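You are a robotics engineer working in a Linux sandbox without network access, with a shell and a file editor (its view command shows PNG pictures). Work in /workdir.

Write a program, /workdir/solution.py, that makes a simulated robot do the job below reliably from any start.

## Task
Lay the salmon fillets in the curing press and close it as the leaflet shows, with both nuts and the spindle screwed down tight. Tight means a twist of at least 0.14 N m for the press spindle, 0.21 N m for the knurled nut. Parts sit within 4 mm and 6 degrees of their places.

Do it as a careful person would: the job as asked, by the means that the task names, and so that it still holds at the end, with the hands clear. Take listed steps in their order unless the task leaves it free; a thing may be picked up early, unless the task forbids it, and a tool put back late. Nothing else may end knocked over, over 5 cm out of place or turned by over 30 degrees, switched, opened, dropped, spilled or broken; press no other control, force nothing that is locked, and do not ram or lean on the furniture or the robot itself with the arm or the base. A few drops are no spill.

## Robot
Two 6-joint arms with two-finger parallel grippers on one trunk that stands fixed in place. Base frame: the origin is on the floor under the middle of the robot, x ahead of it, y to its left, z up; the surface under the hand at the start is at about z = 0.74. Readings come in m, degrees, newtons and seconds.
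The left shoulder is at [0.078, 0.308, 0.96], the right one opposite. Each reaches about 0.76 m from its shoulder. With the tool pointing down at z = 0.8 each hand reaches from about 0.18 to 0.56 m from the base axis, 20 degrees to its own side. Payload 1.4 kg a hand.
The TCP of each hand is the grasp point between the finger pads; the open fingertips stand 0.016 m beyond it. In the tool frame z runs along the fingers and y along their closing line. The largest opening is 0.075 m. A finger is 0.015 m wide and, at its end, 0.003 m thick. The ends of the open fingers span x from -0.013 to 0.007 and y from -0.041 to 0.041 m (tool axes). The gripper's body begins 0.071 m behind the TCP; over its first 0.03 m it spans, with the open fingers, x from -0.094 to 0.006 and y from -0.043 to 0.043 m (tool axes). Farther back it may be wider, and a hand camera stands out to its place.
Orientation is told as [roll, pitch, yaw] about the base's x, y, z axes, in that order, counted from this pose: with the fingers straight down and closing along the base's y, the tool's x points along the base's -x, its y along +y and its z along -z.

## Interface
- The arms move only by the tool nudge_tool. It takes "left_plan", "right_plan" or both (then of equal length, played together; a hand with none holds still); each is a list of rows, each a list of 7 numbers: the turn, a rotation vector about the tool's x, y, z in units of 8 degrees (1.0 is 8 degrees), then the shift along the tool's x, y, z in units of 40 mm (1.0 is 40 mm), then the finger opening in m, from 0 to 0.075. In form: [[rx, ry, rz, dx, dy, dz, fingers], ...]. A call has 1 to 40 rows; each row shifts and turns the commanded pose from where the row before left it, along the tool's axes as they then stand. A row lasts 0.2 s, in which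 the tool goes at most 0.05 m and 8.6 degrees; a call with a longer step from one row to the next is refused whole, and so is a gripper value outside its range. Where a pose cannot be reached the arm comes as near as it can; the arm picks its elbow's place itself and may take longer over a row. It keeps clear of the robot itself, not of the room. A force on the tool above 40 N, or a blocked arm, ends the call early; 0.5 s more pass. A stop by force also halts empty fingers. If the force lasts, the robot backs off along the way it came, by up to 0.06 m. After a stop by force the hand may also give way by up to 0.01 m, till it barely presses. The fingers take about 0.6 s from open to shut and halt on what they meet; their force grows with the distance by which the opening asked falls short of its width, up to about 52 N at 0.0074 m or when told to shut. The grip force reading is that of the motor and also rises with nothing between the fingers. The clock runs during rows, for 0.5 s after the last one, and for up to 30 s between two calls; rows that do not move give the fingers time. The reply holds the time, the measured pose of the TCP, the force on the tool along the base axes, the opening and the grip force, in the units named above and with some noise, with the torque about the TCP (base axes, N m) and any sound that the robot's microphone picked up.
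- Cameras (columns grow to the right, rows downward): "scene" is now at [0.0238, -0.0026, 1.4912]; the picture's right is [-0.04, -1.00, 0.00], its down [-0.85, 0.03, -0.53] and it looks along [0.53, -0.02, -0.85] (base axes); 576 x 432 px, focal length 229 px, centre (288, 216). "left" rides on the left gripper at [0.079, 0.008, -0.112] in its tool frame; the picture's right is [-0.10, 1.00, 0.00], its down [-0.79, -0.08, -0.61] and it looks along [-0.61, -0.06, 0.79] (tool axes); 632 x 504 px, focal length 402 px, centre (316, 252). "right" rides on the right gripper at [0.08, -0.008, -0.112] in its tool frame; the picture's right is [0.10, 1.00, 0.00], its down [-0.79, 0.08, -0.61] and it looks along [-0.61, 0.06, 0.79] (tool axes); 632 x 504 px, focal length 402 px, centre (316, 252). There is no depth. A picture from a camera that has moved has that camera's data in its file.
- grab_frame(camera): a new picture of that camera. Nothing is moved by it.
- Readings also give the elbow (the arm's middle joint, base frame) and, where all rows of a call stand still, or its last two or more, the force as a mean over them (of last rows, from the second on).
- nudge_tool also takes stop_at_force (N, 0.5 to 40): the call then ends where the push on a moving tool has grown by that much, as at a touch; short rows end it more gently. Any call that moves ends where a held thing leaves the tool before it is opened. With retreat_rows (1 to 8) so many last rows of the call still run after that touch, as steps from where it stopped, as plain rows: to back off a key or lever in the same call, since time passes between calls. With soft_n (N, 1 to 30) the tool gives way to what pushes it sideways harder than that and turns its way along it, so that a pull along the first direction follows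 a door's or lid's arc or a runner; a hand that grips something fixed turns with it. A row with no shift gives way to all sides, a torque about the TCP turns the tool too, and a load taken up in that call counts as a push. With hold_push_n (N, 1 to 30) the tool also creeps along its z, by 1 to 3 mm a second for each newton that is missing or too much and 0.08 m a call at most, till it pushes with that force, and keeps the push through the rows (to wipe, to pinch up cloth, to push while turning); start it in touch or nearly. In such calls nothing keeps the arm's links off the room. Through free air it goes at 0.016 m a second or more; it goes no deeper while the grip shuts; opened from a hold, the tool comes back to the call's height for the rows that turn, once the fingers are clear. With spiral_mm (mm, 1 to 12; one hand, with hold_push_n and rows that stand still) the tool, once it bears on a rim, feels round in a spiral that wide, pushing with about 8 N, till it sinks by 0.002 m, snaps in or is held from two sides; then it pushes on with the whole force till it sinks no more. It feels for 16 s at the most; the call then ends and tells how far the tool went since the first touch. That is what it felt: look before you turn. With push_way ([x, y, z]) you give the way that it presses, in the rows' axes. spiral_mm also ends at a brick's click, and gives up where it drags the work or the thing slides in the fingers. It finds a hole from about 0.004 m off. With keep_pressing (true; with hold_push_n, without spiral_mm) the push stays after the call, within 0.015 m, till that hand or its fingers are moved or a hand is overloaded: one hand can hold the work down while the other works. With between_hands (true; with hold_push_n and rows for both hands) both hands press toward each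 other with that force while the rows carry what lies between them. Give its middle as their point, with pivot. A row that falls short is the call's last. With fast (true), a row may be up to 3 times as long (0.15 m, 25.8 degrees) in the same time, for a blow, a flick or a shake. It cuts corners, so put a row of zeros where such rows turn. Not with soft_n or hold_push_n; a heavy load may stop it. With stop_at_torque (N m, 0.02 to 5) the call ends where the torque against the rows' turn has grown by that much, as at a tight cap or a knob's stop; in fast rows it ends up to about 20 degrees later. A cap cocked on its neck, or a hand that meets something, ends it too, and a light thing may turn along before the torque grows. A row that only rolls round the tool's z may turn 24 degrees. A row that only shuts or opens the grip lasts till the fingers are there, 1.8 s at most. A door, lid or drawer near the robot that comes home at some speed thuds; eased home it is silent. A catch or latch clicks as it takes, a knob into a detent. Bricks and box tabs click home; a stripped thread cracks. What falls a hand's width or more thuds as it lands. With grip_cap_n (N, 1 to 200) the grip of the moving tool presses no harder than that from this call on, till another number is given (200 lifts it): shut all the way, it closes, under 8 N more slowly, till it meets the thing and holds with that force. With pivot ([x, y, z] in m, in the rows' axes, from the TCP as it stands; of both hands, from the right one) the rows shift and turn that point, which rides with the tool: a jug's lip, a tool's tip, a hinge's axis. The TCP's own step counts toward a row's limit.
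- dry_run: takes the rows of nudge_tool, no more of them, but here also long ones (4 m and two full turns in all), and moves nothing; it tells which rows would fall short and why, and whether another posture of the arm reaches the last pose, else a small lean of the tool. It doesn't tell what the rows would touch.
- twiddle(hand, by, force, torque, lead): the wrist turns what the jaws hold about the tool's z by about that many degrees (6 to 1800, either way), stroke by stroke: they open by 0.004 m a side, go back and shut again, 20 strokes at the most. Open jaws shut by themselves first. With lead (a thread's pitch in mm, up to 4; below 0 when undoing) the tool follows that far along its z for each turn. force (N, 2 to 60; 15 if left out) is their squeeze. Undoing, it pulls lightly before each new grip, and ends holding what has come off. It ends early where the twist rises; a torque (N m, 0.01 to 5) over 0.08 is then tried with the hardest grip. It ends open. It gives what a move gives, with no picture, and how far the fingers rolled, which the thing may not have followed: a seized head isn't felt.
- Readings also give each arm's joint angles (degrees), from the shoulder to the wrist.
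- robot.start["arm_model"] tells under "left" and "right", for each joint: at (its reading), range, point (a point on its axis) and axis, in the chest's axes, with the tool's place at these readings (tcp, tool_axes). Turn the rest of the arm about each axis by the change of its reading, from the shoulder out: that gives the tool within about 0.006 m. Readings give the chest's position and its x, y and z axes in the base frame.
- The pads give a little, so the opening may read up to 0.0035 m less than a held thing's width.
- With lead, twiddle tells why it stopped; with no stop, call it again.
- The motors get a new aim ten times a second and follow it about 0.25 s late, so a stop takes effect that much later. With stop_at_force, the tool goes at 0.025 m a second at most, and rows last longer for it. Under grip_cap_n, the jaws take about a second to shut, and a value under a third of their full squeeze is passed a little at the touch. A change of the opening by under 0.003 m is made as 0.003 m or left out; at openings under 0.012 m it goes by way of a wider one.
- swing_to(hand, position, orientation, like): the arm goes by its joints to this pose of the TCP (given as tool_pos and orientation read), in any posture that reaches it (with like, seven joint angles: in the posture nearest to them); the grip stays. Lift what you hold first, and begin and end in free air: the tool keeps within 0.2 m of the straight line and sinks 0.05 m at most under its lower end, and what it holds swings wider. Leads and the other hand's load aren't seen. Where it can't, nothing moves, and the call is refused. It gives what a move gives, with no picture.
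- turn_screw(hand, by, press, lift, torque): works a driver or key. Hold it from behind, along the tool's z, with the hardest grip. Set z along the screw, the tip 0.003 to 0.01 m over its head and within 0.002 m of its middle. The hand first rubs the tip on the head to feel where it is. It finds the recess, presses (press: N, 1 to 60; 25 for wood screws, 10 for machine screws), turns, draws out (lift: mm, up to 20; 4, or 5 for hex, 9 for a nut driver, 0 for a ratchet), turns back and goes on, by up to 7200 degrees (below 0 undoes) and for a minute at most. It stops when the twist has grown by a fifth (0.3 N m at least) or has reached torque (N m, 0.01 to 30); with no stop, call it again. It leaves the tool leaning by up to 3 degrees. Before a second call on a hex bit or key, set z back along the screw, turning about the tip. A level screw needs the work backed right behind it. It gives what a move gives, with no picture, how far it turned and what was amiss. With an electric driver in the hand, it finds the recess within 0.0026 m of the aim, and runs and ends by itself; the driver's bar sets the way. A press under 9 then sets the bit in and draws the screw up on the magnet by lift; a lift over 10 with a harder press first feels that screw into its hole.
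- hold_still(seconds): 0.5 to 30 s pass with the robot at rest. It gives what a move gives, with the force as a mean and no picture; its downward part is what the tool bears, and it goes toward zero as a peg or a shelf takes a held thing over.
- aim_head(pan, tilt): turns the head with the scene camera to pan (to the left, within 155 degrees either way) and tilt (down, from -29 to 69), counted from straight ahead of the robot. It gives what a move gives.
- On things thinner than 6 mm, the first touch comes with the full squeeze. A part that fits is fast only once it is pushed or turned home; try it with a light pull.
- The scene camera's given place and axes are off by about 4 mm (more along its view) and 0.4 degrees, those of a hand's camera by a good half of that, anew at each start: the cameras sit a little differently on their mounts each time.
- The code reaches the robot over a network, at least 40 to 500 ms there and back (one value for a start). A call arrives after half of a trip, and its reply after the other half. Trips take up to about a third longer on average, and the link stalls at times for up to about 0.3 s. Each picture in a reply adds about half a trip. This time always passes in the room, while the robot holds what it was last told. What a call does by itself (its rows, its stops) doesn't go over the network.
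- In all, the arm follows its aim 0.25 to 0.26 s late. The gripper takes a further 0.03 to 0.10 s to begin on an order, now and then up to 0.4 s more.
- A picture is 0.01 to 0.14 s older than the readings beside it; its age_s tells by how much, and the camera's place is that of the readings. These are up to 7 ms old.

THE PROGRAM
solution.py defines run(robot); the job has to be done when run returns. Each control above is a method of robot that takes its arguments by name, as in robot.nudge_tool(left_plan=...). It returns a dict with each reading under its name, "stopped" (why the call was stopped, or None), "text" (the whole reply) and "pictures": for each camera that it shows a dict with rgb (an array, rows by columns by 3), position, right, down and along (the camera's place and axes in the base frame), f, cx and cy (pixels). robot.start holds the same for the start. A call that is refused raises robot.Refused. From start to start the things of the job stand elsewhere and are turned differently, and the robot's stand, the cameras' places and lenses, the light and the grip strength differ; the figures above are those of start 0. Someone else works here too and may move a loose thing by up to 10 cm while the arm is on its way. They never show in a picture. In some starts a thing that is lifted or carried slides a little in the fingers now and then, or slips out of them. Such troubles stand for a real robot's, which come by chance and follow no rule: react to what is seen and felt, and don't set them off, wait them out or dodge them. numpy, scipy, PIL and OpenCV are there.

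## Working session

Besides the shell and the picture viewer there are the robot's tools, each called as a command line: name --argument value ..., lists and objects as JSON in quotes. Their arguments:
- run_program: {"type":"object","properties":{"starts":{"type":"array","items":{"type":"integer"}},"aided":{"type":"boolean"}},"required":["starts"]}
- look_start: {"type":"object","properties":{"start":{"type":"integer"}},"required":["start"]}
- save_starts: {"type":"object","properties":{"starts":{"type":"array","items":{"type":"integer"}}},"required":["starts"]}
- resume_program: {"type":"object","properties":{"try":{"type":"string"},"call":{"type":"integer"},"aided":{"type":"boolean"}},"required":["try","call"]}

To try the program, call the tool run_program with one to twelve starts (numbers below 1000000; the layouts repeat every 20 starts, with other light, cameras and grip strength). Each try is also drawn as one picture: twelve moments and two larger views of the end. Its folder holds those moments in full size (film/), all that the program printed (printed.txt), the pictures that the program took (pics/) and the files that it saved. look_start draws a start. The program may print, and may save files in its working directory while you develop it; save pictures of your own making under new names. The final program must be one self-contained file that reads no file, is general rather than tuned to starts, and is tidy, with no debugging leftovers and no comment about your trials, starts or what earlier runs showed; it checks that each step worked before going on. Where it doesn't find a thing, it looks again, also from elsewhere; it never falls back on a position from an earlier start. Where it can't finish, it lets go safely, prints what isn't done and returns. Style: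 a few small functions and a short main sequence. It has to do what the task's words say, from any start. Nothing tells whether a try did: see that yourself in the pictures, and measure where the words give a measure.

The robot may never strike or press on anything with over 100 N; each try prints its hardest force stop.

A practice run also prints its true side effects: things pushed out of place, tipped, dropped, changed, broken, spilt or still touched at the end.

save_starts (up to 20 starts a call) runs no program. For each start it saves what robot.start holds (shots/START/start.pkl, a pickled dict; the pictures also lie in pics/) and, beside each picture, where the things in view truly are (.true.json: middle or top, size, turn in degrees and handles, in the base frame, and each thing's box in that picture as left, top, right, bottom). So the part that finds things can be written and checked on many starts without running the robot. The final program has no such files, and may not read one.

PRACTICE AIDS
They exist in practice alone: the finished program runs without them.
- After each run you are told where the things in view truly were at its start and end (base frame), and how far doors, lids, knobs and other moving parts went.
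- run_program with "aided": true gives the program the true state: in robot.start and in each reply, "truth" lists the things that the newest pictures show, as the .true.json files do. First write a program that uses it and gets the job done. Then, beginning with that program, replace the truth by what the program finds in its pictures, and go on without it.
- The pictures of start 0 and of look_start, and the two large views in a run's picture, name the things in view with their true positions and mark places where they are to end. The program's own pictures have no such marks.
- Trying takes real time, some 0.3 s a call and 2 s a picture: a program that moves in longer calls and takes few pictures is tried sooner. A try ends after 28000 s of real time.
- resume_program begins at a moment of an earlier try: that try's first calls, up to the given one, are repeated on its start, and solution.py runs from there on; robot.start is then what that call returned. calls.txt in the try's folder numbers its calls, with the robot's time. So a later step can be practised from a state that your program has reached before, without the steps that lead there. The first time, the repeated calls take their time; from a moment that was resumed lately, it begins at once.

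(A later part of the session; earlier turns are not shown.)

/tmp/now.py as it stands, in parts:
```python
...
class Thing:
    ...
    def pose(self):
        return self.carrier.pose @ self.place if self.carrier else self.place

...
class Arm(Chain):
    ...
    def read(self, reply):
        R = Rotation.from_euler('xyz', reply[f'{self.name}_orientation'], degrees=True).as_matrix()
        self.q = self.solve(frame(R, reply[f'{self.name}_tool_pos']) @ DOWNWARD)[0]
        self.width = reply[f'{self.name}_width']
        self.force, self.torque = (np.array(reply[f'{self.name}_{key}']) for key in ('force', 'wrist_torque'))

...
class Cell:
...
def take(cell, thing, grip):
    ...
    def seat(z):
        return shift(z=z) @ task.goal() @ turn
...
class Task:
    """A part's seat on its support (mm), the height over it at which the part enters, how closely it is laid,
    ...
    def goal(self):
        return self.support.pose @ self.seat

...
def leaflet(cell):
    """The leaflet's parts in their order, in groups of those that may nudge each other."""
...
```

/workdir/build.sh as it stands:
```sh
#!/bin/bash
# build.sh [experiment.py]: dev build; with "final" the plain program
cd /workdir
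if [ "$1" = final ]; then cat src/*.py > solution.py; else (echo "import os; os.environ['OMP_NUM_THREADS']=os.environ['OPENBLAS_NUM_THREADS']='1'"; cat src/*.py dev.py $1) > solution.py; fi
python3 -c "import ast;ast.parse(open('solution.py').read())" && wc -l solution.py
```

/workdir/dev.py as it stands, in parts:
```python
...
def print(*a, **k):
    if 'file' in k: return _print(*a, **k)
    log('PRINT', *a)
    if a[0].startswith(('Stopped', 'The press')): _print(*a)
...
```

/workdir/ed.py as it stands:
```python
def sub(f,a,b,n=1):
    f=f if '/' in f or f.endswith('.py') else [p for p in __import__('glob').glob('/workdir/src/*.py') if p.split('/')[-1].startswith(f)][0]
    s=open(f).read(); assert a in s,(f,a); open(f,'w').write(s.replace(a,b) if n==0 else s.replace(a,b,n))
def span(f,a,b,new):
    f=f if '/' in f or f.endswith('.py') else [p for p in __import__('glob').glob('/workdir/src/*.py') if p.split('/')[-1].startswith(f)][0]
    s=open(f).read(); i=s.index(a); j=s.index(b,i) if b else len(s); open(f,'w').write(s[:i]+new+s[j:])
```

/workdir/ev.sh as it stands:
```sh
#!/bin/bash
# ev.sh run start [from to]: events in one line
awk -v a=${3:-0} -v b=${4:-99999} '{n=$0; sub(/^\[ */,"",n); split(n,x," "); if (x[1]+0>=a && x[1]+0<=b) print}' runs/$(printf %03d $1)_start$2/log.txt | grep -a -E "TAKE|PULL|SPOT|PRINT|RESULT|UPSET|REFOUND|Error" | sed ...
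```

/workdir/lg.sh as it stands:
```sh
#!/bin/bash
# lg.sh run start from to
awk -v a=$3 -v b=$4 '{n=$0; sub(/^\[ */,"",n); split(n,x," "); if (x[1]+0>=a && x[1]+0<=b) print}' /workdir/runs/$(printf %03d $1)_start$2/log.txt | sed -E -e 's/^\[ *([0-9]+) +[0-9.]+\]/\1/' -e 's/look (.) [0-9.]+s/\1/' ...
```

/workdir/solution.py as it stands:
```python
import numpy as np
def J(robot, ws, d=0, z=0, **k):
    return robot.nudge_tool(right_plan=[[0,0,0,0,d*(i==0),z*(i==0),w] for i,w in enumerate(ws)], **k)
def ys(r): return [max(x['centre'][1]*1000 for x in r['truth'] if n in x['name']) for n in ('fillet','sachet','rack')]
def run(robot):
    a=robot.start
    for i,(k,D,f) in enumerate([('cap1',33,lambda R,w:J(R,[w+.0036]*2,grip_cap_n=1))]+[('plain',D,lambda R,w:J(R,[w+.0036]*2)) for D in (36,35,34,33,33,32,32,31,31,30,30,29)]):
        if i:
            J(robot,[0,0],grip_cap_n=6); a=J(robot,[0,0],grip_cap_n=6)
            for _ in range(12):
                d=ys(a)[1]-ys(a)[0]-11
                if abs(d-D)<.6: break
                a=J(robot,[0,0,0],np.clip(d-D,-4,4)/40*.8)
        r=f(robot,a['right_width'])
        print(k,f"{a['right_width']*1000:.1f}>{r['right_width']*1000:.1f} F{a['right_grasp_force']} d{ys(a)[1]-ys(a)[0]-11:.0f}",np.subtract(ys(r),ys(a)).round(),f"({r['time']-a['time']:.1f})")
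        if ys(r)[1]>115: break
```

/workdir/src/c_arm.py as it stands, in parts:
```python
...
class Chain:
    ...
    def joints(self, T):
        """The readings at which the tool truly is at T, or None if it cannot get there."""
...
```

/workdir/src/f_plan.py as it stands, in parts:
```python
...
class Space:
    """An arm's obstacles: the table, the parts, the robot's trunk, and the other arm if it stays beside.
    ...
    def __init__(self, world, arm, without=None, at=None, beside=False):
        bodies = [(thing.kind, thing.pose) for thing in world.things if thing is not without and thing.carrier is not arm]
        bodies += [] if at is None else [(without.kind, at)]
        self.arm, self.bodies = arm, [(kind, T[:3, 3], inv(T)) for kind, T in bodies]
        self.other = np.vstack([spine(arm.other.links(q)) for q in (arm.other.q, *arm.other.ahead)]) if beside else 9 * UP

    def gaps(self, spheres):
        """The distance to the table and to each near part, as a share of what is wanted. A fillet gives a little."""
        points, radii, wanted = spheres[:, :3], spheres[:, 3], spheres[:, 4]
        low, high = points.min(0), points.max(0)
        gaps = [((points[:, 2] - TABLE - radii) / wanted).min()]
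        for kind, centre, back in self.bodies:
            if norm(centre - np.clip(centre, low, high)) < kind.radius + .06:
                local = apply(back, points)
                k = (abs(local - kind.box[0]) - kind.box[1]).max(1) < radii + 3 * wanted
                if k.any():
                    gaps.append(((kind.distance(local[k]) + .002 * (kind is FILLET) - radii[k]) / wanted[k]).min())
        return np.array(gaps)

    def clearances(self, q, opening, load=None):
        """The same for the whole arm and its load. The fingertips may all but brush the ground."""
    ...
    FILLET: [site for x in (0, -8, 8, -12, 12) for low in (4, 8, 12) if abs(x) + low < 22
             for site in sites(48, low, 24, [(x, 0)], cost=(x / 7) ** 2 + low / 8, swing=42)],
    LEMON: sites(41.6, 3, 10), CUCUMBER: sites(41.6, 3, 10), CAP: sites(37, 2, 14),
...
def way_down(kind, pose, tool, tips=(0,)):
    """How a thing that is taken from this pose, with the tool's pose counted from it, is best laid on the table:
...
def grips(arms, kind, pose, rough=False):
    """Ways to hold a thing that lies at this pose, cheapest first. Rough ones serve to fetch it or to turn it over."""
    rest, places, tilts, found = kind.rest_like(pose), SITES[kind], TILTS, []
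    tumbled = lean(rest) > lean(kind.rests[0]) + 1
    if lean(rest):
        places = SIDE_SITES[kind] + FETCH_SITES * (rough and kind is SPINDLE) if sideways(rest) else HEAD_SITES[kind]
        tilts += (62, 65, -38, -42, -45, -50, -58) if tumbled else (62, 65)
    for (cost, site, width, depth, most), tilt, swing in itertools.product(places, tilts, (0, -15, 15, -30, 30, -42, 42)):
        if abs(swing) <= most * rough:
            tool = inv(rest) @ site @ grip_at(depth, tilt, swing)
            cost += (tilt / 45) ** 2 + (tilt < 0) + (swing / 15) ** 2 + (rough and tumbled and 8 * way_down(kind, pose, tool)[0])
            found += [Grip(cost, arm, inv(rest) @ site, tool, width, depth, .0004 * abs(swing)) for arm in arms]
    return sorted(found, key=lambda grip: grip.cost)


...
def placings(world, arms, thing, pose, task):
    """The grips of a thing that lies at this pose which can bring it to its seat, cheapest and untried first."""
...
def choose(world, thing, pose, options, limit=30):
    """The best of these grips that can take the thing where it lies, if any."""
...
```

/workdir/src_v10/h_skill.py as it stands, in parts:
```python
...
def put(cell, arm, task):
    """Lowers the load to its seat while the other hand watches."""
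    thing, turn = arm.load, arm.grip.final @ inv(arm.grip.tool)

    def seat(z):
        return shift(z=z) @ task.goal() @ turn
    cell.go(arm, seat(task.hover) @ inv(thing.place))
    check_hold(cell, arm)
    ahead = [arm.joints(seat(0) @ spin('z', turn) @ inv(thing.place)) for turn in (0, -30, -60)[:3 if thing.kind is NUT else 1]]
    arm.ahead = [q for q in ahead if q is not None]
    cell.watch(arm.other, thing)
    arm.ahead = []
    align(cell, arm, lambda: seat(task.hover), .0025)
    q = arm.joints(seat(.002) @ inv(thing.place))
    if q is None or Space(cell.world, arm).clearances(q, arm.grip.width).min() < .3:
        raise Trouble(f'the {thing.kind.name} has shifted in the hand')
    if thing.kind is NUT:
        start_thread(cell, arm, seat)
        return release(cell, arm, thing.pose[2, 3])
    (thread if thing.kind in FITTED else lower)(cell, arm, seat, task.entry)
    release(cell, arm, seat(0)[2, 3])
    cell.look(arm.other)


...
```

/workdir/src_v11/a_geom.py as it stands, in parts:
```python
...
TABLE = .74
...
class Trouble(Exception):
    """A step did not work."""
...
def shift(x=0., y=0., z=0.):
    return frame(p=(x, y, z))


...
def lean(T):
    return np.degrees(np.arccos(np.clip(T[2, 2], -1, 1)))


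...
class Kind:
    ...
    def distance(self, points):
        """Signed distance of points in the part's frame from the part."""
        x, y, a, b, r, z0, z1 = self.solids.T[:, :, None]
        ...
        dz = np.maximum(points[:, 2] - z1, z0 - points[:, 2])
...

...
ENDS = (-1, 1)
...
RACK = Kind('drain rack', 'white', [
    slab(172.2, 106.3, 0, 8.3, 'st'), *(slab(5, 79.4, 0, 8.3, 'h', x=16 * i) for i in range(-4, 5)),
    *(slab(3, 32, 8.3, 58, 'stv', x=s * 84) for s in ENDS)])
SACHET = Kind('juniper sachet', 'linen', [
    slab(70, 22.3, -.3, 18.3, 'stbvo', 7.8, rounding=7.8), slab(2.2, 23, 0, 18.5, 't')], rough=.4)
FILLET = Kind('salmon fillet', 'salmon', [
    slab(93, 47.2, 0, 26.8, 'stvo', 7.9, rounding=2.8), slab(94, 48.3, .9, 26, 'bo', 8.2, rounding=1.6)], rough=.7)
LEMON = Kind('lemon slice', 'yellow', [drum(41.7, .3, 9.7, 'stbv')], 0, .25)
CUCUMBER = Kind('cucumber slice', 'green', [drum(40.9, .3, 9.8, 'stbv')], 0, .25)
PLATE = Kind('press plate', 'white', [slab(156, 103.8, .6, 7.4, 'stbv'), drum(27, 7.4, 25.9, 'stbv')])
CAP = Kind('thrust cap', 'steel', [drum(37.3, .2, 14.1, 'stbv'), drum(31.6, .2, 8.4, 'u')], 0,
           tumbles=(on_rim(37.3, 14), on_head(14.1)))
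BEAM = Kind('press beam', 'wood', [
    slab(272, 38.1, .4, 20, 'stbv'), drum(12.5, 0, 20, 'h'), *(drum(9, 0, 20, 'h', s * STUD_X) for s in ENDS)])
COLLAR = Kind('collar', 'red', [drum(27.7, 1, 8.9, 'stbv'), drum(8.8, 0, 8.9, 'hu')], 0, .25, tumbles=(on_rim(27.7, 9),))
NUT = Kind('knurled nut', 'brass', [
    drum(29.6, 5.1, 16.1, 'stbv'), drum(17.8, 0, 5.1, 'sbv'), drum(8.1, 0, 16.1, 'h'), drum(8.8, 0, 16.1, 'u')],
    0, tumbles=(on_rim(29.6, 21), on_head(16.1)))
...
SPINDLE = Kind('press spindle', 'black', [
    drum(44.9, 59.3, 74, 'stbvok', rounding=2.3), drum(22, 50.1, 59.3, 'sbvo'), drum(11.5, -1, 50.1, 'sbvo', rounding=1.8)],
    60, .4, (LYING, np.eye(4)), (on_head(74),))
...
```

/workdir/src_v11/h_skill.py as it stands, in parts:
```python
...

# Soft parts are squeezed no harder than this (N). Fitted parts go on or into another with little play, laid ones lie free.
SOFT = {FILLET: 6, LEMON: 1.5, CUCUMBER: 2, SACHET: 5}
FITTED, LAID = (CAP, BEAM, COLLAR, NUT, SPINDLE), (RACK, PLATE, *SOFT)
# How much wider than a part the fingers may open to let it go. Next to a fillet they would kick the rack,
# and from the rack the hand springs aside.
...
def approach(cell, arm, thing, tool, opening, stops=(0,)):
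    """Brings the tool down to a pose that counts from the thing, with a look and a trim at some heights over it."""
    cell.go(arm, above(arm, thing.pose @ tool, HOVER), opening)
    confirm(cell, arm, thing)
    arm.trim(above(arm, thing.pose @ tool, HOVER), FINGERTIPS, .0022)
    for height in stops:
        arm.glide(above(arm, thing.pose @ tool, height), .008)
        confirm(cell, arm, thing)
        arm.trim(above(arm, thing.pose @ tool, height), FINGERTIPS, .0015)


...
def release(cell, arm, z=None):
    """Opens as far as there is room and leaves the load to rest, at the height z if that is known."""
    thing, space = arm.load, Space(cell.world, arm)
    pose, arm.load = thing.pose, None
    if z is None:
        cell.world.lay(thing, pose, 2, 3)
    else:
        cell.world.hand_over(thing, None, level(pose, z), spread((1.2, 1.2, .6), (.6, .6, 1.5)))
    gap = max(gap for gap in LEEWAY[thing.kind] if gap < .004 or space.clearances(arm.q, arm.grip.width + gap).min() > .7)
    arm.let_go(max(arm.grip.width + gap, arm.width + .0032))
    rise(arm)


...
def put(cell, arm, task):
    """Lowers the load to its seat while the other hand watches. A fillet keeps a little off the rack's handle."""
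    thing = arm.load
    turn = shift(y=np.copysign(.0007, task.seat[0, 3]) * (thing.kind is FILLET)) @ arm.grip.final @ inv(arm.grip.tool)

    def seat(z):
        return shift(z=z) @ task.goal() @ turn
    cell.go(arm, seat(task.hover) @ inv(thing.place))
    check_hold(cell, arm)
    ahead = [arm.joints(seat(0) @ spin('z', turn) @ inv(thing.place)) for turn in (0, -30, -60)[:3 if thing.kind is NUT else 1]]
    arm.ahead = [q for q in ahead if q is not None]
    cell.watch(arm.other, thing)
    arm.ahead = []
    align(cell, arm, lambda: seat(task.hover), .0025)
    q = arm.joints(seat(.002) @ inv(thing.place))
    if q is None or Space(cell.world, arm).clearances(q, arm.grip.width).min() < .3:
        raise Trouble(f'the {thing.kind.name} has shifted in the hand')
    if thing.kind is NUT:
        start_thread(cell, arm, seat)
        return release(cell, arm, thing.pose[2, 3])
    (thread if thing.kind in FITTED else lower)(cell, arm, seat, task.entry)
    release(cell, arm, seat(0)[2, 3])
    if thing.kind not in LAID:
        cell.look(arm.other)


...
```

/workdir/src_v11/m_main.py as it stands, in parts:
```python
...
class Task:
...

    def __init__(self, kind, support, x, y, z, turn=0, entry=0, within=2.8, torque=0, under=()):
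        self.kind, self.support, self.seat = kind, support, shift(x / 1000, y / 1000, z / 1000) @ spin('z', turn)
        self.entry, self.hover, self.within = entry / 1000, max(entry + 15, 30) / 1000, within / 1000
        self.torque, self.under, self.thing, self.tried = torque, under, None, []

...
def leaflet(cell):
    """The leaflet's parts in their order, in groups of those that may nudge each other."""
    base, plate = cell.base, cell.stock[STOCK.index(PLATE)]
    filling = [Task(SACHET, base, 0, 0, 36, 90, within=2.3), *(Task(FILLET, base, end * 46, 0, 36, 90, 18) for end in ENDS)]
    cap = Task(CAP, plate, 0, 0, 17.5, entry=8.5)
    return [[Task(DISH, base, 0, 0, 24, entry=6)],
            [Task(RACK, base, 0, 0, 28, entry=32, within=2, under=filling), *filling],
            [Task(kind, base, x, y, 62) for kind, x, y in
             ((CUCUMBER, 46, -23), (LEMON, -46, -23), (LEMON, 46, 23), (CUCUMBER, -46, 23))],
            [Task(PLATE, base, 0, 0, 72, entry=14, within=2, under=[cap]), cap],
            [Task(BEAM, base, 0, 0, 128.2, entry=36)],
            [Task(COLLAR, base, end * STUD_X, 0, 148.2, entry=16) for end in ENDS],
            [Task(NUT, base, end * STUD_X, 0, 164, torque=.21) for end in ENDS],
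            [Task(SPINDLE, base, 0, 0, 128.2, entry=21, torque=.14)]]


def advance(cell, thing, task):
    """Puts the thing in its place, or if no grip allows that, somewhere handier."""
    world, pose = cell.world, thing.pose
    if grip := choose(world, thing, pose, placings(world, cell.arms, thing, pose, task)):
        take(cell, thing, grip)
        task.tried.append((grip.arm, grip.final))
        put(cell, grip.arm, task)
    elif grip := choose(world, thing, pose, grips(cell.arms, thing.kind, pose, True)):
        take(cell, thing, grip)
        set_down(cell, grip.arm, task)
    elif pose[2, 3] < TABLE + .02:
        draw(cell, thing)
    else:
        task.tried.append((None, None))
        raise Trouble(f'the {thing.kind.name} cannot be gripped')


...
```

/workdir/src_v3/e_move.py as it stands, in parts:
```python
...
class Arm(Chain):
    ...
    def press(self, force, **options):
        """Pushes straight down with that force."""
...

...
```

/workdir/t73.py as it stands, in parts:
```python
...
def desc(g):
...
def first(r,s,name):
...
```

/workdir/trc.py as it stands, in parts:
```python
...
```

```bash
cd /workdir && ./ev.sh 35 131 225 330; ./lg.sh 35 131 224 236 | cut -c1-130; ./lg.sh 35 131 300 327 | cut -c1-150;  python3 trc.py 35 131 316 324 sachet fillet rack
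```

```text
233 fil lR w48 l1 t20; > 0 4s; 258 rac r w32 l0 t30; 311 sac r w22 l0 t10; 323 ! right arm was stopped: stopped in row 5 (right hand): the force on the tool passed its limit at 41 N (the readings are from after the stop); the commanded pose is now the measured one; 326 ! juniper sachet cannot be gripped x3
225 view r fillet dist 0.24 az -143 el 49 3s
228 r w74.8 fillet 0.90 err[0 -0 0] tilt 0/0 off [0.3 0.4 0 ] turn 0.6 lean 0.1
228 SEATED fillet [0.3 0.4 0 ] turn 0.6 lean 0.1
229 SNAP 1 salmon fillet
229 view r rack dist 0.28 az -147 el 51 3s
231 r w74.8 rack 0.87 err[0 0 -0] tilt 0/0 off [4.3 -1.3 -0 ] turn 0.1 lean 0.4
231 NOT SEATED rack [4.3 -1.3 -0 ] turn 0.1 lean 0.4
231 view r rack dist 0.28 az -147 el 51 3s
233 r w74.8 rack 0.88 err[0 1 -0] tilt 0/0 off [4.4 -1.2 -0.1] turn -0.1 lean 0.4
233 NOT SEATED rack [4.4 -1.2 -0.1] turn -0.1 lean 0.4
233 TAKE fillet [465.2 -19.4 776.5] left ROUGH cost 3.0 w48 lean 1 tilt 20 swing 0 open 52 at [0 0 18]
301 trim [-1.5 1 -5.2]3.8 -> [-1.5 1.2 -0.8]2.2 4 calls
305 view r rack dist 0.28 az -115 el 45 3s
309 r w75.1 rack 0.90 err[0 -0 0] tilt 0/0
309 SEATED rack [-1.5 -1 0.3] turn -0.3 lean 0.1
309 view r sachet dist 0.23 az -151 el 66 3s
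311 r w75.1 sachet 0.80 err[-0 7 0] tilt 0/0 off [-1.7 3 0 ] turn -0.0 lean 0.1 | low: plate0.5
311 NOT SEATED sachet [-1.7 3 0 ] turn -0.0 lean 0.1
311 TAKE sachet [469.1 -66.7 776.1] right cost 3.9 w22 lean 0 tilt 10 swing 0 open 29 at [-12 0 9.5]
313 r w29.2 sachet 0.71 err[0 1 0] tilt 1/0 off [-2.1 9.1 0.2] turn 0.2 lean 0.5
314 trim [0.5 -8.9 2.7]9.2 -> [-0.1 0.7 0.1]1.0 1 calls
316 r w29.2 sachet 0.92 err[1 1 1] tilt 1/0 off [-2.6 9.6 0.4] turn -0.1 lean 0.8
320 trim [0.6 1.4 -4.7]2.9 -> [0.6 0.3 -3 ]2.1 4 calls
322 r w29.2 sachet 0.92 err[-1 0 1] tilt 1/0 off [-2.1 9.8 0.6] turn -0.1 lean 1.0
323 ! nudge_tool stopped in row 5 (right hand): the force on the tool passed its limit at 41 N (the readings are from after the stop); the commanded p
323 PRINT juniper sachet: the right arm was stopped: stopped in row 5 (right hand): the force on the tool passed its limit at 41 N (the readings are f
323 view r sachet dist 0.23 az 174 el 66 3s
326 r w74.8 sachet 0.94 err[0 0 0] tilt 0/0 off [-2.7 9.7 -0 ] turn -0.2 lean 0.1
326 NOT SEATED sachet [-2.7 9.7 -0 ] turn -0.2 lean 0.1
326 PRINT juniper sachet: the juniper sachet cannot be gripped
326 view r sachet dist 0.23 az 174 el 66 3s
317 trim 2.8s [ -2.  -13.3  80.9] w29.2 F [ 4 -4  8] rac[ 1  1 57]y0t0 fil[46  2 49]y1t0 sac[10  2 45]y0t0
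318 trim 1.5s [ -0.7 -12.6  81. ] w29.2 F [ 3 -7  9] rac[ 1  2 57]y0t0 fil[46  2 49]y1t0 sac[10  3 45]y0t0
319 trim 1.5s [ -1.3 -12.7  80.4] w29.2 F [ 3 -5  9] rac[ 1  2 57]y0t0 fil[45  2 48]y1t0 sac[10  3 45]y0t0
320 trim 1.6s [ -1.4 -12.3  79.7] w29.2 F [ 3 -5 10] rac[ 1  2 57]y0t0 fil[45  2 48]y1t0 sac[10  3 45]y0t0
321 glide 1.9s [  0.7 -14.   72.3] w29.2 F [ 1 -1 30] rac[ 1  2 57]y0t0 fil[46  2 47]y1t0 sac[10  3 45]y0t0
323 trim 3.0s [ -0.9 -11.1  75.1] w29.2 F [-2  2 16] rac[ 1  2 57]y0t0 fil[46  3 47]y0t0 sac[10  3 45]y0t0
324 travel 4.0s [ -1.2 -11.2  79.4] w29.2 F [0 1 0] rac[ 1  2 57]y0t0 fil[46  3 47]y0t0 sac[10  3 45]y0t0
```

```bash
cd /workdir && grep -n "class Thing" -A22 src/b_see.py src/a_geom.py | cut -d- -f3- | head -40; sed -n '/^LEAFLET/,$p' src/a_geom.py | tail -n +2; cat src/g_cell.py
```

```text
src/b_see.py:41:class Thing:
    """A part. Its place counts from its carrier: the hand that holds it, or the base once it is in the press."""

    def __init__(self, kind, place=shift(z=-1)):
        self.kind, self.place, self.carrier = kind, place, None
        self.fallen, self.catches = False, []

    @property
    def held(self):
        return isinstance(self.carrier, Chain)

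    @property
    def pose(self):
        return self.carrier.pose @ self.place if self.carrier else self.place

    def sensitivity(self):
        return adjoint(self.pose)

    def correct(self, step):
        self.place = self.place @ twist(step)


class Head:


# ---------------------------------------------------------------- looking

STOCK = (BASE, LEAFLET, DISH, BOARD, PLATE, RACK, BEAM, BLOCK, FILLET, FILLET, LEMON, LEMON, CUCUMBER, CUCUMBER,
         COLLAR, COLLAR, NUT, NUT, SPINDLE, SACHET, CAP)


def viewpoint(arm, target, distance, tilt, roll=0., above=18., aside=0.):
    """The pose from which the hand camera sees the target so many degrees above its picture's middle."""
    angle = np.radians(38 - above)
    seen = arm.mount[:3, 3] + distance * np.array([-np.sin(angle), 0, np.cos(angle)])
    for more in range(0, 40, 3):
        T = hand_pose((0, 0, 0), heading(np.subtract(target, arm.shoulder)) + aside, tilt + more, roll)
        T = shift(*np.subtract(target, apply(T, seen))) @ T
        if strain(arm.joints(T)) < 1.5:
            break
    return T


def doubt_after(world, arm, q, thing):
    """How unsure (mm) the thing's pose would still be after a picture taken at these joint angles.
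    Over the table's level that pose counts from the base."""
    eye, base = copy.copy(arm), world.of(BASE)[0]
    eye.q, eye.width = q, OPEN
    sight = Sight(arm.sample, eye)
    eye.mask_hand(sight)
    arm.other.mask_hand(sight)
    info, known = sight.promise(thing, world.things), world.belief.cov[np.ix_(thing.at, thing.at)]
    if thing.pose[2, 3] > TABLE + .02:
        A, H = adjoint(inv(thing.pose) @ base.pose), world.coupling(base, thing)
        unsure = A @ inv(sight.promise(base, world.things) + np.diag(spread(1.2, .4) ** -2)) @ A.T
        info, known = solve(np.eye(6) + info @ unsure, info), H @ world.belief.cov @ H.T
    cov = inv(info + inv(known + np.diag(spread(.7, .7) ** 2)))
    return 1000 * np.sqrt(np.diag(cov) @ np.repeat([1, thing.kind.radius ** 2 / 3], 3))


def way_to_view(world, arm, thing):
    """The route to the clear pose from which the arm's camera tells most about the thing, if there is one."""
    space, target = Space(world, arm, beside=True), apply(thing.pose, thing.kind.box[0])
    for distances, asides in ((.2, .26, .33, .4), (0, -35, 35)), ((.26, .4, .48, .56), (0, -35, 35, -70, 70)):
        views = []
        for distance, tilt, roll, aside in itertools.product(distances, (0, 25, 45), (0, -60, 60), asides):
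            T = viewpoint(arm, target, distance + thing.kind.radius / 2, tilt, roll, 13, aside)
            if (q := arm.joints(T)) is not None and q[2] < 145 and (cost := space.crowding(q, OPEN)) < .7:
                views.append((cost + strain(q) / 4 + abs(q - arm.q).max() / 300 + doubt_after(world, arm, q, thing), T))
        for _, T in sorted(views, key=lambda view: view[0])[:15]:
            with contextlib.suppress(Trouble):
                return route(world, arm, T, OPEN)


class Cell:
    """The robot and what it knows."""

    def __init__(self, robot):
        self.robot, self.world = robot, World()
        self.head = Head(self.world.belief)
        self.arms = [Arm(robot, name, self.world.belief) for name in ('left', 'right')]
        self.arms[0].other, self.arms[1].other = self.arms[::-1]
        self.stock = [self.world.add(kind) for kind in STOCK]
        self.base, self.out, self.last = self.stock[0], self.arms[0], None

    def move(self, arm, goal, opening):
        """Takes an arm to a pose; where no way has room to spare, a close one does."""
        for margin, bend in itertools.product((1, .2), ((0, 0, 0), (-25, 0, 25), (-25, 20, 5), (-20, 0, 0))):
            with contextlib.suppress(Trouble):
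                legs = route(self.world, arm, goal, opening, margin, bend)
                break
        else:
            arm.failed += [q for q in [arm.joints(goal)] if q is not None]
            raise Trouble(f'the {arm.name} arm has no clear way')
        arm.travel(legs, opening)

    def park(self, arm, alone=False):
        """Takes an arm home; if it cannot get there, the other goes first."""
        try:
            if norm(arm.tool[:3, 3] - arm.home[:3, 3]) > .05:
                self.move(arm, arm.home, arm.opening)
        except Trouble:
            if alone:
                raise
            self.park(arm.other, True)
            self.park(arm, True)

    def clear(self):
        for arm in sorted(self.arms, key=lambda arm: arm is self.out):
            self.park(arm)

    def go(self, arm, goal, opening=OPEN):
        """Brings one arm to a pose, with the other out of its way. A hand with a load stays shut."""
        self.park(arm.other)
        self.out = arm
        self.move(arm, goal, arm.opening if arm.load else opening)

    def watch(self, arm, thing):
        """Brings an empty hand to where it sees the thing well, if there is such a place."""
        if way := way_to_view(self.world, arm, thing):
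            arm.travel(way, OPEN)

    def search(self, view):
        for thing in self.stock:
            if thing not in self.world.things:
                self.world.find(view, thing)
        for spindle, block in itertools.product(self.world.of(SPINDLE), self.world.of(BLOCK)):
            stands = lean(spindle.pose) < 20 and spindle.pose[2, 3] < TABLE + .01
            if stands and norm((spindle.pose - block.pose)[:2, 3]) > .012:
                self.world.lay(block, shift(*spindle.pose[:2, 3], TABLE), 3, 15)

    def overview(self):
        self.clear()
        return View(self.robot.grab_frame(camera='scene')['pictures']['scene'], self.head)

    def scan(self, arm, *view):
        """Searches from a viewpoint, if the arm can get there."""
        with contextlib.suppress(Trouble):
            self.go(arm, viewpoint(arm, *view))
            self.look(arm)
            self.search(self.last)

    def locate(self, kind, near):
        """The loose thing of that kind that is nearest to a place. If none is known, it is looked for from all sides."""
        def loose():
            return [thing for thing in self.world.of(kind) if not thing.carrier]
        if not loose():
            self.search(self.overview())
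        for (x, y), arm in itertools.product(((.5, .05), (.42, .35), (.36, .05), (.68, .3), (.68, 0)), self.arms):
            if not loose():
                self.scan(arm, (x, y * arm.side, TABLE), .4, 10)
        if not loose():
            raise Trouble(f'the {kind.name} was not found')
        return min(loose(), key=lambda thing: norm(thing.pose[:3, 3] - near))

    def look(self, arm, sought=None):
        """Takes a picture with the hand and brings the belief up to date; a loose part that has left its place
        is sought round it. Gives how well each thing fits."""
        view = self.last = arm.view()
        shares = self.world.review(view)
        for thing, share in shares.items():
            if not thing.carrier and thing.kind in SITES and share < (.55 if thing is sought else .3):
                plain = thing is sought or len(view.outline(thing, self.world.things)[0]) > 50
                if plain and self.world.find(view, thing, thing.pose[:3, 3]):
                    shares[thing] = 1
        return shares

    def survey(self):
        """Finds all parts from above, then learns each arm's errors from views of the press."""
        for arm in self.arms:
            for turn in (0, -25, 25):
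                arm.follow([arm.joints(hand_pose((.55, .3 * arm.side, 1.1), turn, 60))], .04)
                if arm.find_mount(View(self.robot.grab_frame(camera=arm.name)['pictures'][arm.name], arm)) > .7:
                    break
            arm.follow([arm.joints(arm.home)], .04)
        self.robot.aim_head(pan=0, tilt=54)
        view = self.overview()
        self.world.find_table(view)
        self.search(view)
        middle = apply(self.locate(BASE, np.zeros(3)).pose, [0, 0, .03])
        for arm in self.arms:
            self.go(arm, viewpoint(arm, middle, .4, 15))
            doubt = self.world.belief.cov.copy()
            self.world.measure(arm.view(), self.base, .3)
            self.world.belief.cov = doubt
            self.look(arm)
            for target in ((middle, .36, 22, 60), (middle, .36, 22, -60), ((.44, .32 * arm.side, .75), .4, 6, 0, 14),
                           ((.68, .25 * arm.side, .75), .44, 20)):
                self.scan(arm, *target)
```

```bash
cd /workdir && python3 - <<'E'
from ed import *
sub('b_see','''or the base once it is in the press."""''','''or the base once it is in the press.
    To get at it, the fingers may brush light parts aside by its brush."""''')
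sub('b_see',"self.fallen, self.catches = False, []","self.fallen, self.catches, self.brush = False, [], 0")
s=open('src/a_geom.py').read()
open('src/a_geom.py','w').write(s+'''# Soft parts are squeezed no harder than this (N). Fitted parts go on or into another with little play, laid ones lie free.
SOFT = {FILLET: 5, LEMON: 1.5, CUCUMBER: 2, SACHET: 4}
FITTED, LAID = (CAP, BEAM, COLLAR, NUT, SPINDLE), (RACK, PLATE, *SOFT)
''')
span('h_skill','# Soft parts are','CROSS =','''# How much wider than a part the fingers may open to let it go. They snap open and would kick the neighbours
# of a fillet or the sachet, and from the rack the hand springs aside.
LEEWAY = collections.defaultdict(lambda: (.003, .005, .009, .014), {FILLET: (.001,), SACHET: (.002,), RACK: (.003, .009, .014, .022)})
''')
sub('h_skill',"arm.width + .0032","arm.width + .0028")
sub('h_skill',''' A fillet keeps a little off the rack's handle."""
    thing = arm.load
    turn = shift(y=np.copysign(.0007, task.seat[0, 3]) * (thing.kind is FILLET)) @ arm.grip.final @ inv(arm.grip.tool)
''','''"""
    thing, turn = arm.load, arm.grip.final @ inv(arm.grip.tool)
''')
sub('h_skill','''    for height in stops:
''','''    for height in stops:
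        q = arm.joints(thing.pose @ tool)
        if q is None or Space(cell.world, arm, thing).clearances(q, opening).min() < 0:
            raise Trouble(f'there is no room at the {thing.kind.name}')
''')
sub('f_plan','''        self.other = np.vstack([spine''','''        self.brush = (without or arm.load).brush if without or arm.load else 0
        self.other = np.vstack([spine''')
sub('f_plan','''as a share of what is wanted. A fillet gives a little."""''','''as a share of what is wanted.
        A fillet gives a little to the fingers' flanks."""''')
sub('f_plan','''                    gaps.append(((kind.distance(local[k]) + .002 * (kind is FILLET) - radii[k]) / wanted[k]).min())
''','''                    give = (.002 * (kind is FILLET) + self.brush * (kind in LAID)) * np.minimum((points[k, 2] - low[2]) / .012, 1)
                    gaps.append(((kind.distance(local[k]) + give - radii[k]) / wanted[k]).min())
''')
sub('f_plan','''Rough ones serve to fetch it or to turn it over."""''','''Rough ones serve to fetch it or to turn it over.
    A fillet is best held at a slant, which keeps the fingers off the rack's handle."""''')
sub('f_plan','''    tumbled = lean(rest) > lean(kind.rests[0]) + 1
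    if lean(rest):''','''    tumbled, best = lean(rest) > lean(kind.rests[0]) + 1, 48 * (kind is FILLET and not rough)
    if lean(rest):''')
sub('f_plan',"            cost += (tilt / 45) ** 2 + (tilt < 0) + (swing / 15) ** 2 + (rough and tumbled and 8 * way_down(kind, pose, tool)[0])\n",
"            cost += ((tilt - best) / 45) ** 2 + (tilt < 0) + (swing / 15) ** 2\n            cost += rough and tumbled and 8 * way_down(kind, pose, tool)[0]\n")
sub('f_plan',"cost=(x / 7) ** 2 + low / 8, swing=42","cost=(x / 10) ** 2 + low / 16, swing=42")
sub('m_main',"[Task(SACHET, base, 0, 0, 36, 90, within=2.3), *(Task(FILLET, base, end * 46, 0, 36, 90, 18) for end in ENDS)]","[*(Task(FILLET, base, end * 46, 0, 36, 90, 18) for end in ENDS), Task(SACHET, base, 0, 0, 36, 90, 22, 2.8)]")
sub('m_main',"within=2.8, torque","within=2.3, torque")
sub('m_main','''    if grip := choose(world, thing, pose, placings(world, cell.arms, thing, pose, task)):
        take(cell, thing, grip)
        task.tried.append((grip.arm, grip.final))
        put(cell, grip.arm, task)
''','''    options, raised = placings(world, cell.arms, thing, pose, task), pose[2, 3] > TABLE + .02
    if grip := choose(world, thing, pose, options):
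        take(cell, thing, grip)
        task.tried.append((grip.arm, grip.final))
        put(cell, grip.arm, task)
    elif thing.kind in LAID and thing.brush < .003 and (raised or not options):
        thing.brush += .0015
''')
sub('m_main',"    elif pose[2, 3] < TABLE + .02:\n        draw","    elif not raised:\n        draw")
E
cat t73.py | head -40; ./build.sh x0.py
```

```text
import os; os.environ['OMP_NUM_THREADS']=os.environ['OPENBLAS_NUM_THREADS']='1'
from lk import *
from multiprocessing import Pool
def desc(g):
    G=inv(g.site)@g.tool; return f"{g.arm.name[0]} c{g.cost:.0f} w{g.width*1000:.0f} t{np.degrees(np.arctan2(-G[2,0],-G[2,2])):.0f} s{np.degrees(np.arcsin(G[0,1])):.0f} o{g.opening*1000:.0f}"
def plan(cell,t):
    w=cell.world; task=[k for st in leaflet(cell) for k in st if k.kind is t.kind][0]; out=[]; t0=time.time()
    for _ in range(5):
        try:
            if g:=choose(w,t,t.pose,placings(w,cell.arms,t,t.pose,task)): out.append('PUT '+desc(g)); break
            if g:=choose(w,t,t.pose,grips(cell.arms,t.kind,t.pose,True)):
                a=g.arm; q=a.q; a.q=a.joints(t.pose@g.tool); a.width=g.width; w.attach(t,a,g.site); a.load=t
                try: T=free_spot(w,a,task)
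                finally: a.load=None; a.q=q; a.width=OPEN
                w.lay(t,T,1,1); out.append(desc(g)+f' >{lean(T):.0f}')
            else:
                _,C,legs,T=choose_pull(w,cell.arms,t); out.append(f'pull z{(legs[0][2]-TABLE)*1000:.0f} {((legs[-1]-legs[0])[:2]*1000).round()} t{180-lean(C):.0f}'); w.lay(t,T,1,1)
        except Trouble as e: out.append(str(e)); break
    return ' | '.join(out)+f' {time.time()-t0:.0f}s'
def first(r,s,name):
    c0=[int(l[1:].split()[0]) for l in open(rundir(r,s)+'/log.txt',errors='ignore') if f'TAKE {name}' in l or f'PULL {name}' in l][0]
    cell,arm,_,R=load(r,s,max(c for c in looks(r,s) if c<=c0),'post',False); return cell,cell.stock[R['sought']]
def job(x):
    r,s,name,k,turn=x; cell,t=first(r,s,name)
    if k is not None: cell.world.lay(t,shift(*t.pose[:2,3],TABLE)@spin('z',turn)@t.kind.tumbles[k],1,1)
    return f"{s} {name} {k} {turn} r{min(norm((t.pose[:3,3]-a.shoulder)[:2]) for a in cell.arms):.2f}: "+plan(cell,t)
if __name__=='__main__':
    J=[(r,s,'spindl',None,0) for r,s in((30,6),(30,16),(30,17),(30,18),(26,13),(26,4),(26,8),(30,14),(25,3))]
    J+=[(30,s,'spindl',0,0) for s in (11,10,7)]+[(30,s,'nut',0,a) for s,a in ((5,0),(7,90),(10,180),(12,250))]+[(30,s,'nut',1,0) for s in (5,14)]+[(30,5,'cap',1,0),(30,7,'collar',0,30)]
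    for o in Pool(2).imap(job,J): print(o)
2339 solution.py
```

```bash
cd /workdir && cat > t99.py <<'E'
from t73 import *
def job(x):
    r,s=x; cell,t=first(r,s,'sachet'); w=cell.world; G=leaflet(cell)[1]; out=[]
    parts=w.of(FILLET)+[t]
    for task,p in zip(G[1:],parts):
        g=choose(w,p,p.pose,o:=placings(w,cell.arms,p,p.pose,task))
        out.append((desc(g) if g else '(%s)'%(desc(o[0]._replace(opening=0)) if o else 'NONE')).replace(' s0','').replace(' s-0','')+(f' {g.site[0,3]*1000:.0f},{24-g.depth*1000:.0f}' if g and p.kind is FILLET else ''))
        p.place=task.goal()
    for task,p,d in ((G[1],parts[0],.004),(G[2],parts[1],.0045),(G[3],t,.0045)):
        p.place=cell.base.pose@shift(d)@task.seat
        for b in (0,.0015,.003):
            p.brush=b
            if g:=choose(w,p,p.pose,placings(w,cell.arms,p,p.pose,task)): break
        out.append(f'b{b*1000:.1f}' if g else 'X'); p.place=task.goal()
    return f'{s} '+' | '.join(out)
if __name__=='__main__':
    for o in Pool(2).imap(job,[(35,s) for s in (120,121,122,123,124,125,127,129,131,132,134,137)]+[(34,s) for s in (108,113,115)]): print(o)
E
timeout 570 python3 t99.py 2>&1 | sed -E 's/ w(48|22)//g' | tail -20
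```

```text
120 r c2 t54 o70 8,8 | l c2 t50 o70 8,8 | l c1 t10 o35 | b0.0 | b0.0 | b0.0
121 r c2 t45 o70 8,8 | r c2 t30 o70 -8,12 | l c1 t-0 o35 | b0.0 | b0.0 | b0.0
122 r c3 t20 o70 -8,8 | r c2 t50 o70 -8,8 | r c1 t10 o44 | b1.5 | b1.5 | b0.0
123 (r c1 t58 o0) | l c2 t54 o70 8,8 | l c2 t10 o44 | b0.0 | b0.0 | b0.0
124 r c2 t30 o70 -8,12 | r c2 t38 o70 -8,12 | l c1 t10 o44 | b0.0 | b0.0 | b0.0
125 r c2 t45 o70 -8,8 | l c1 t50 o70 0,8 | l c1 t-0 o44 | b0.0 | b0.0 | b1.5
127 r c2 t38 o70 8,12 | r c2 t38 o70 -8,12 | l c1 t-0 o35 | b1.5 | b1.5 | b0.0
129 r c2 t45 o70 -8,8 | r c2 t45 o70 -8,8 | l c1 t-0 o35 | b1.5 | b0.0 | b0.0
131 r c3 t20 o70 8,8 | r c2 t45 o70 -8,8 | r c1 t-0 o35 | b1.5 | b1.5 | b0.0
132 l c2 t45 o61 8,8 | r c2 t45 o70 8,8 | l c2 t20 o44 | b0.0 | b0.0 | b1.5
134 r c3 t30 o70 -8,12 | r c2 t30 o70 -8,12 | r c1 t10 o35 | b0.0 | b0.0 | b0.0
137 r c2 t45 o70 -8,4 | r c2 t45 o70 0,12 | l c2 t20 o44 | b0.0 | b0.0 | b0.0
108 r c2 t45 o70 -8,8 | r c2 t54 o70 -8,8 | l c1 t10 o35 | b0.0 | b1.5 | b1.5
113 r c3 t30 o70 -8,12 | r c2 t45 o70 -8,8 | l c1 t10 o35 | b0.0 | b0.0 | b0.0
115 r c2 t30 o70 -8,12 | r c2 t30 o70 -8,12 | r c1 t10 o35 | b0.0 | b0.0 | b0.0
```

```bash
cd /workdir && ./build.sh x0.py && timeout 560 python3 mock.py 17 2>&1 | tail -3; rm -rf src_v12; cp -r src src_v12
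```

```text
2339 solution.py
Stopped, as the knurled nut is not tight. Not done: knurled nut, knurled nut, press spindle
```

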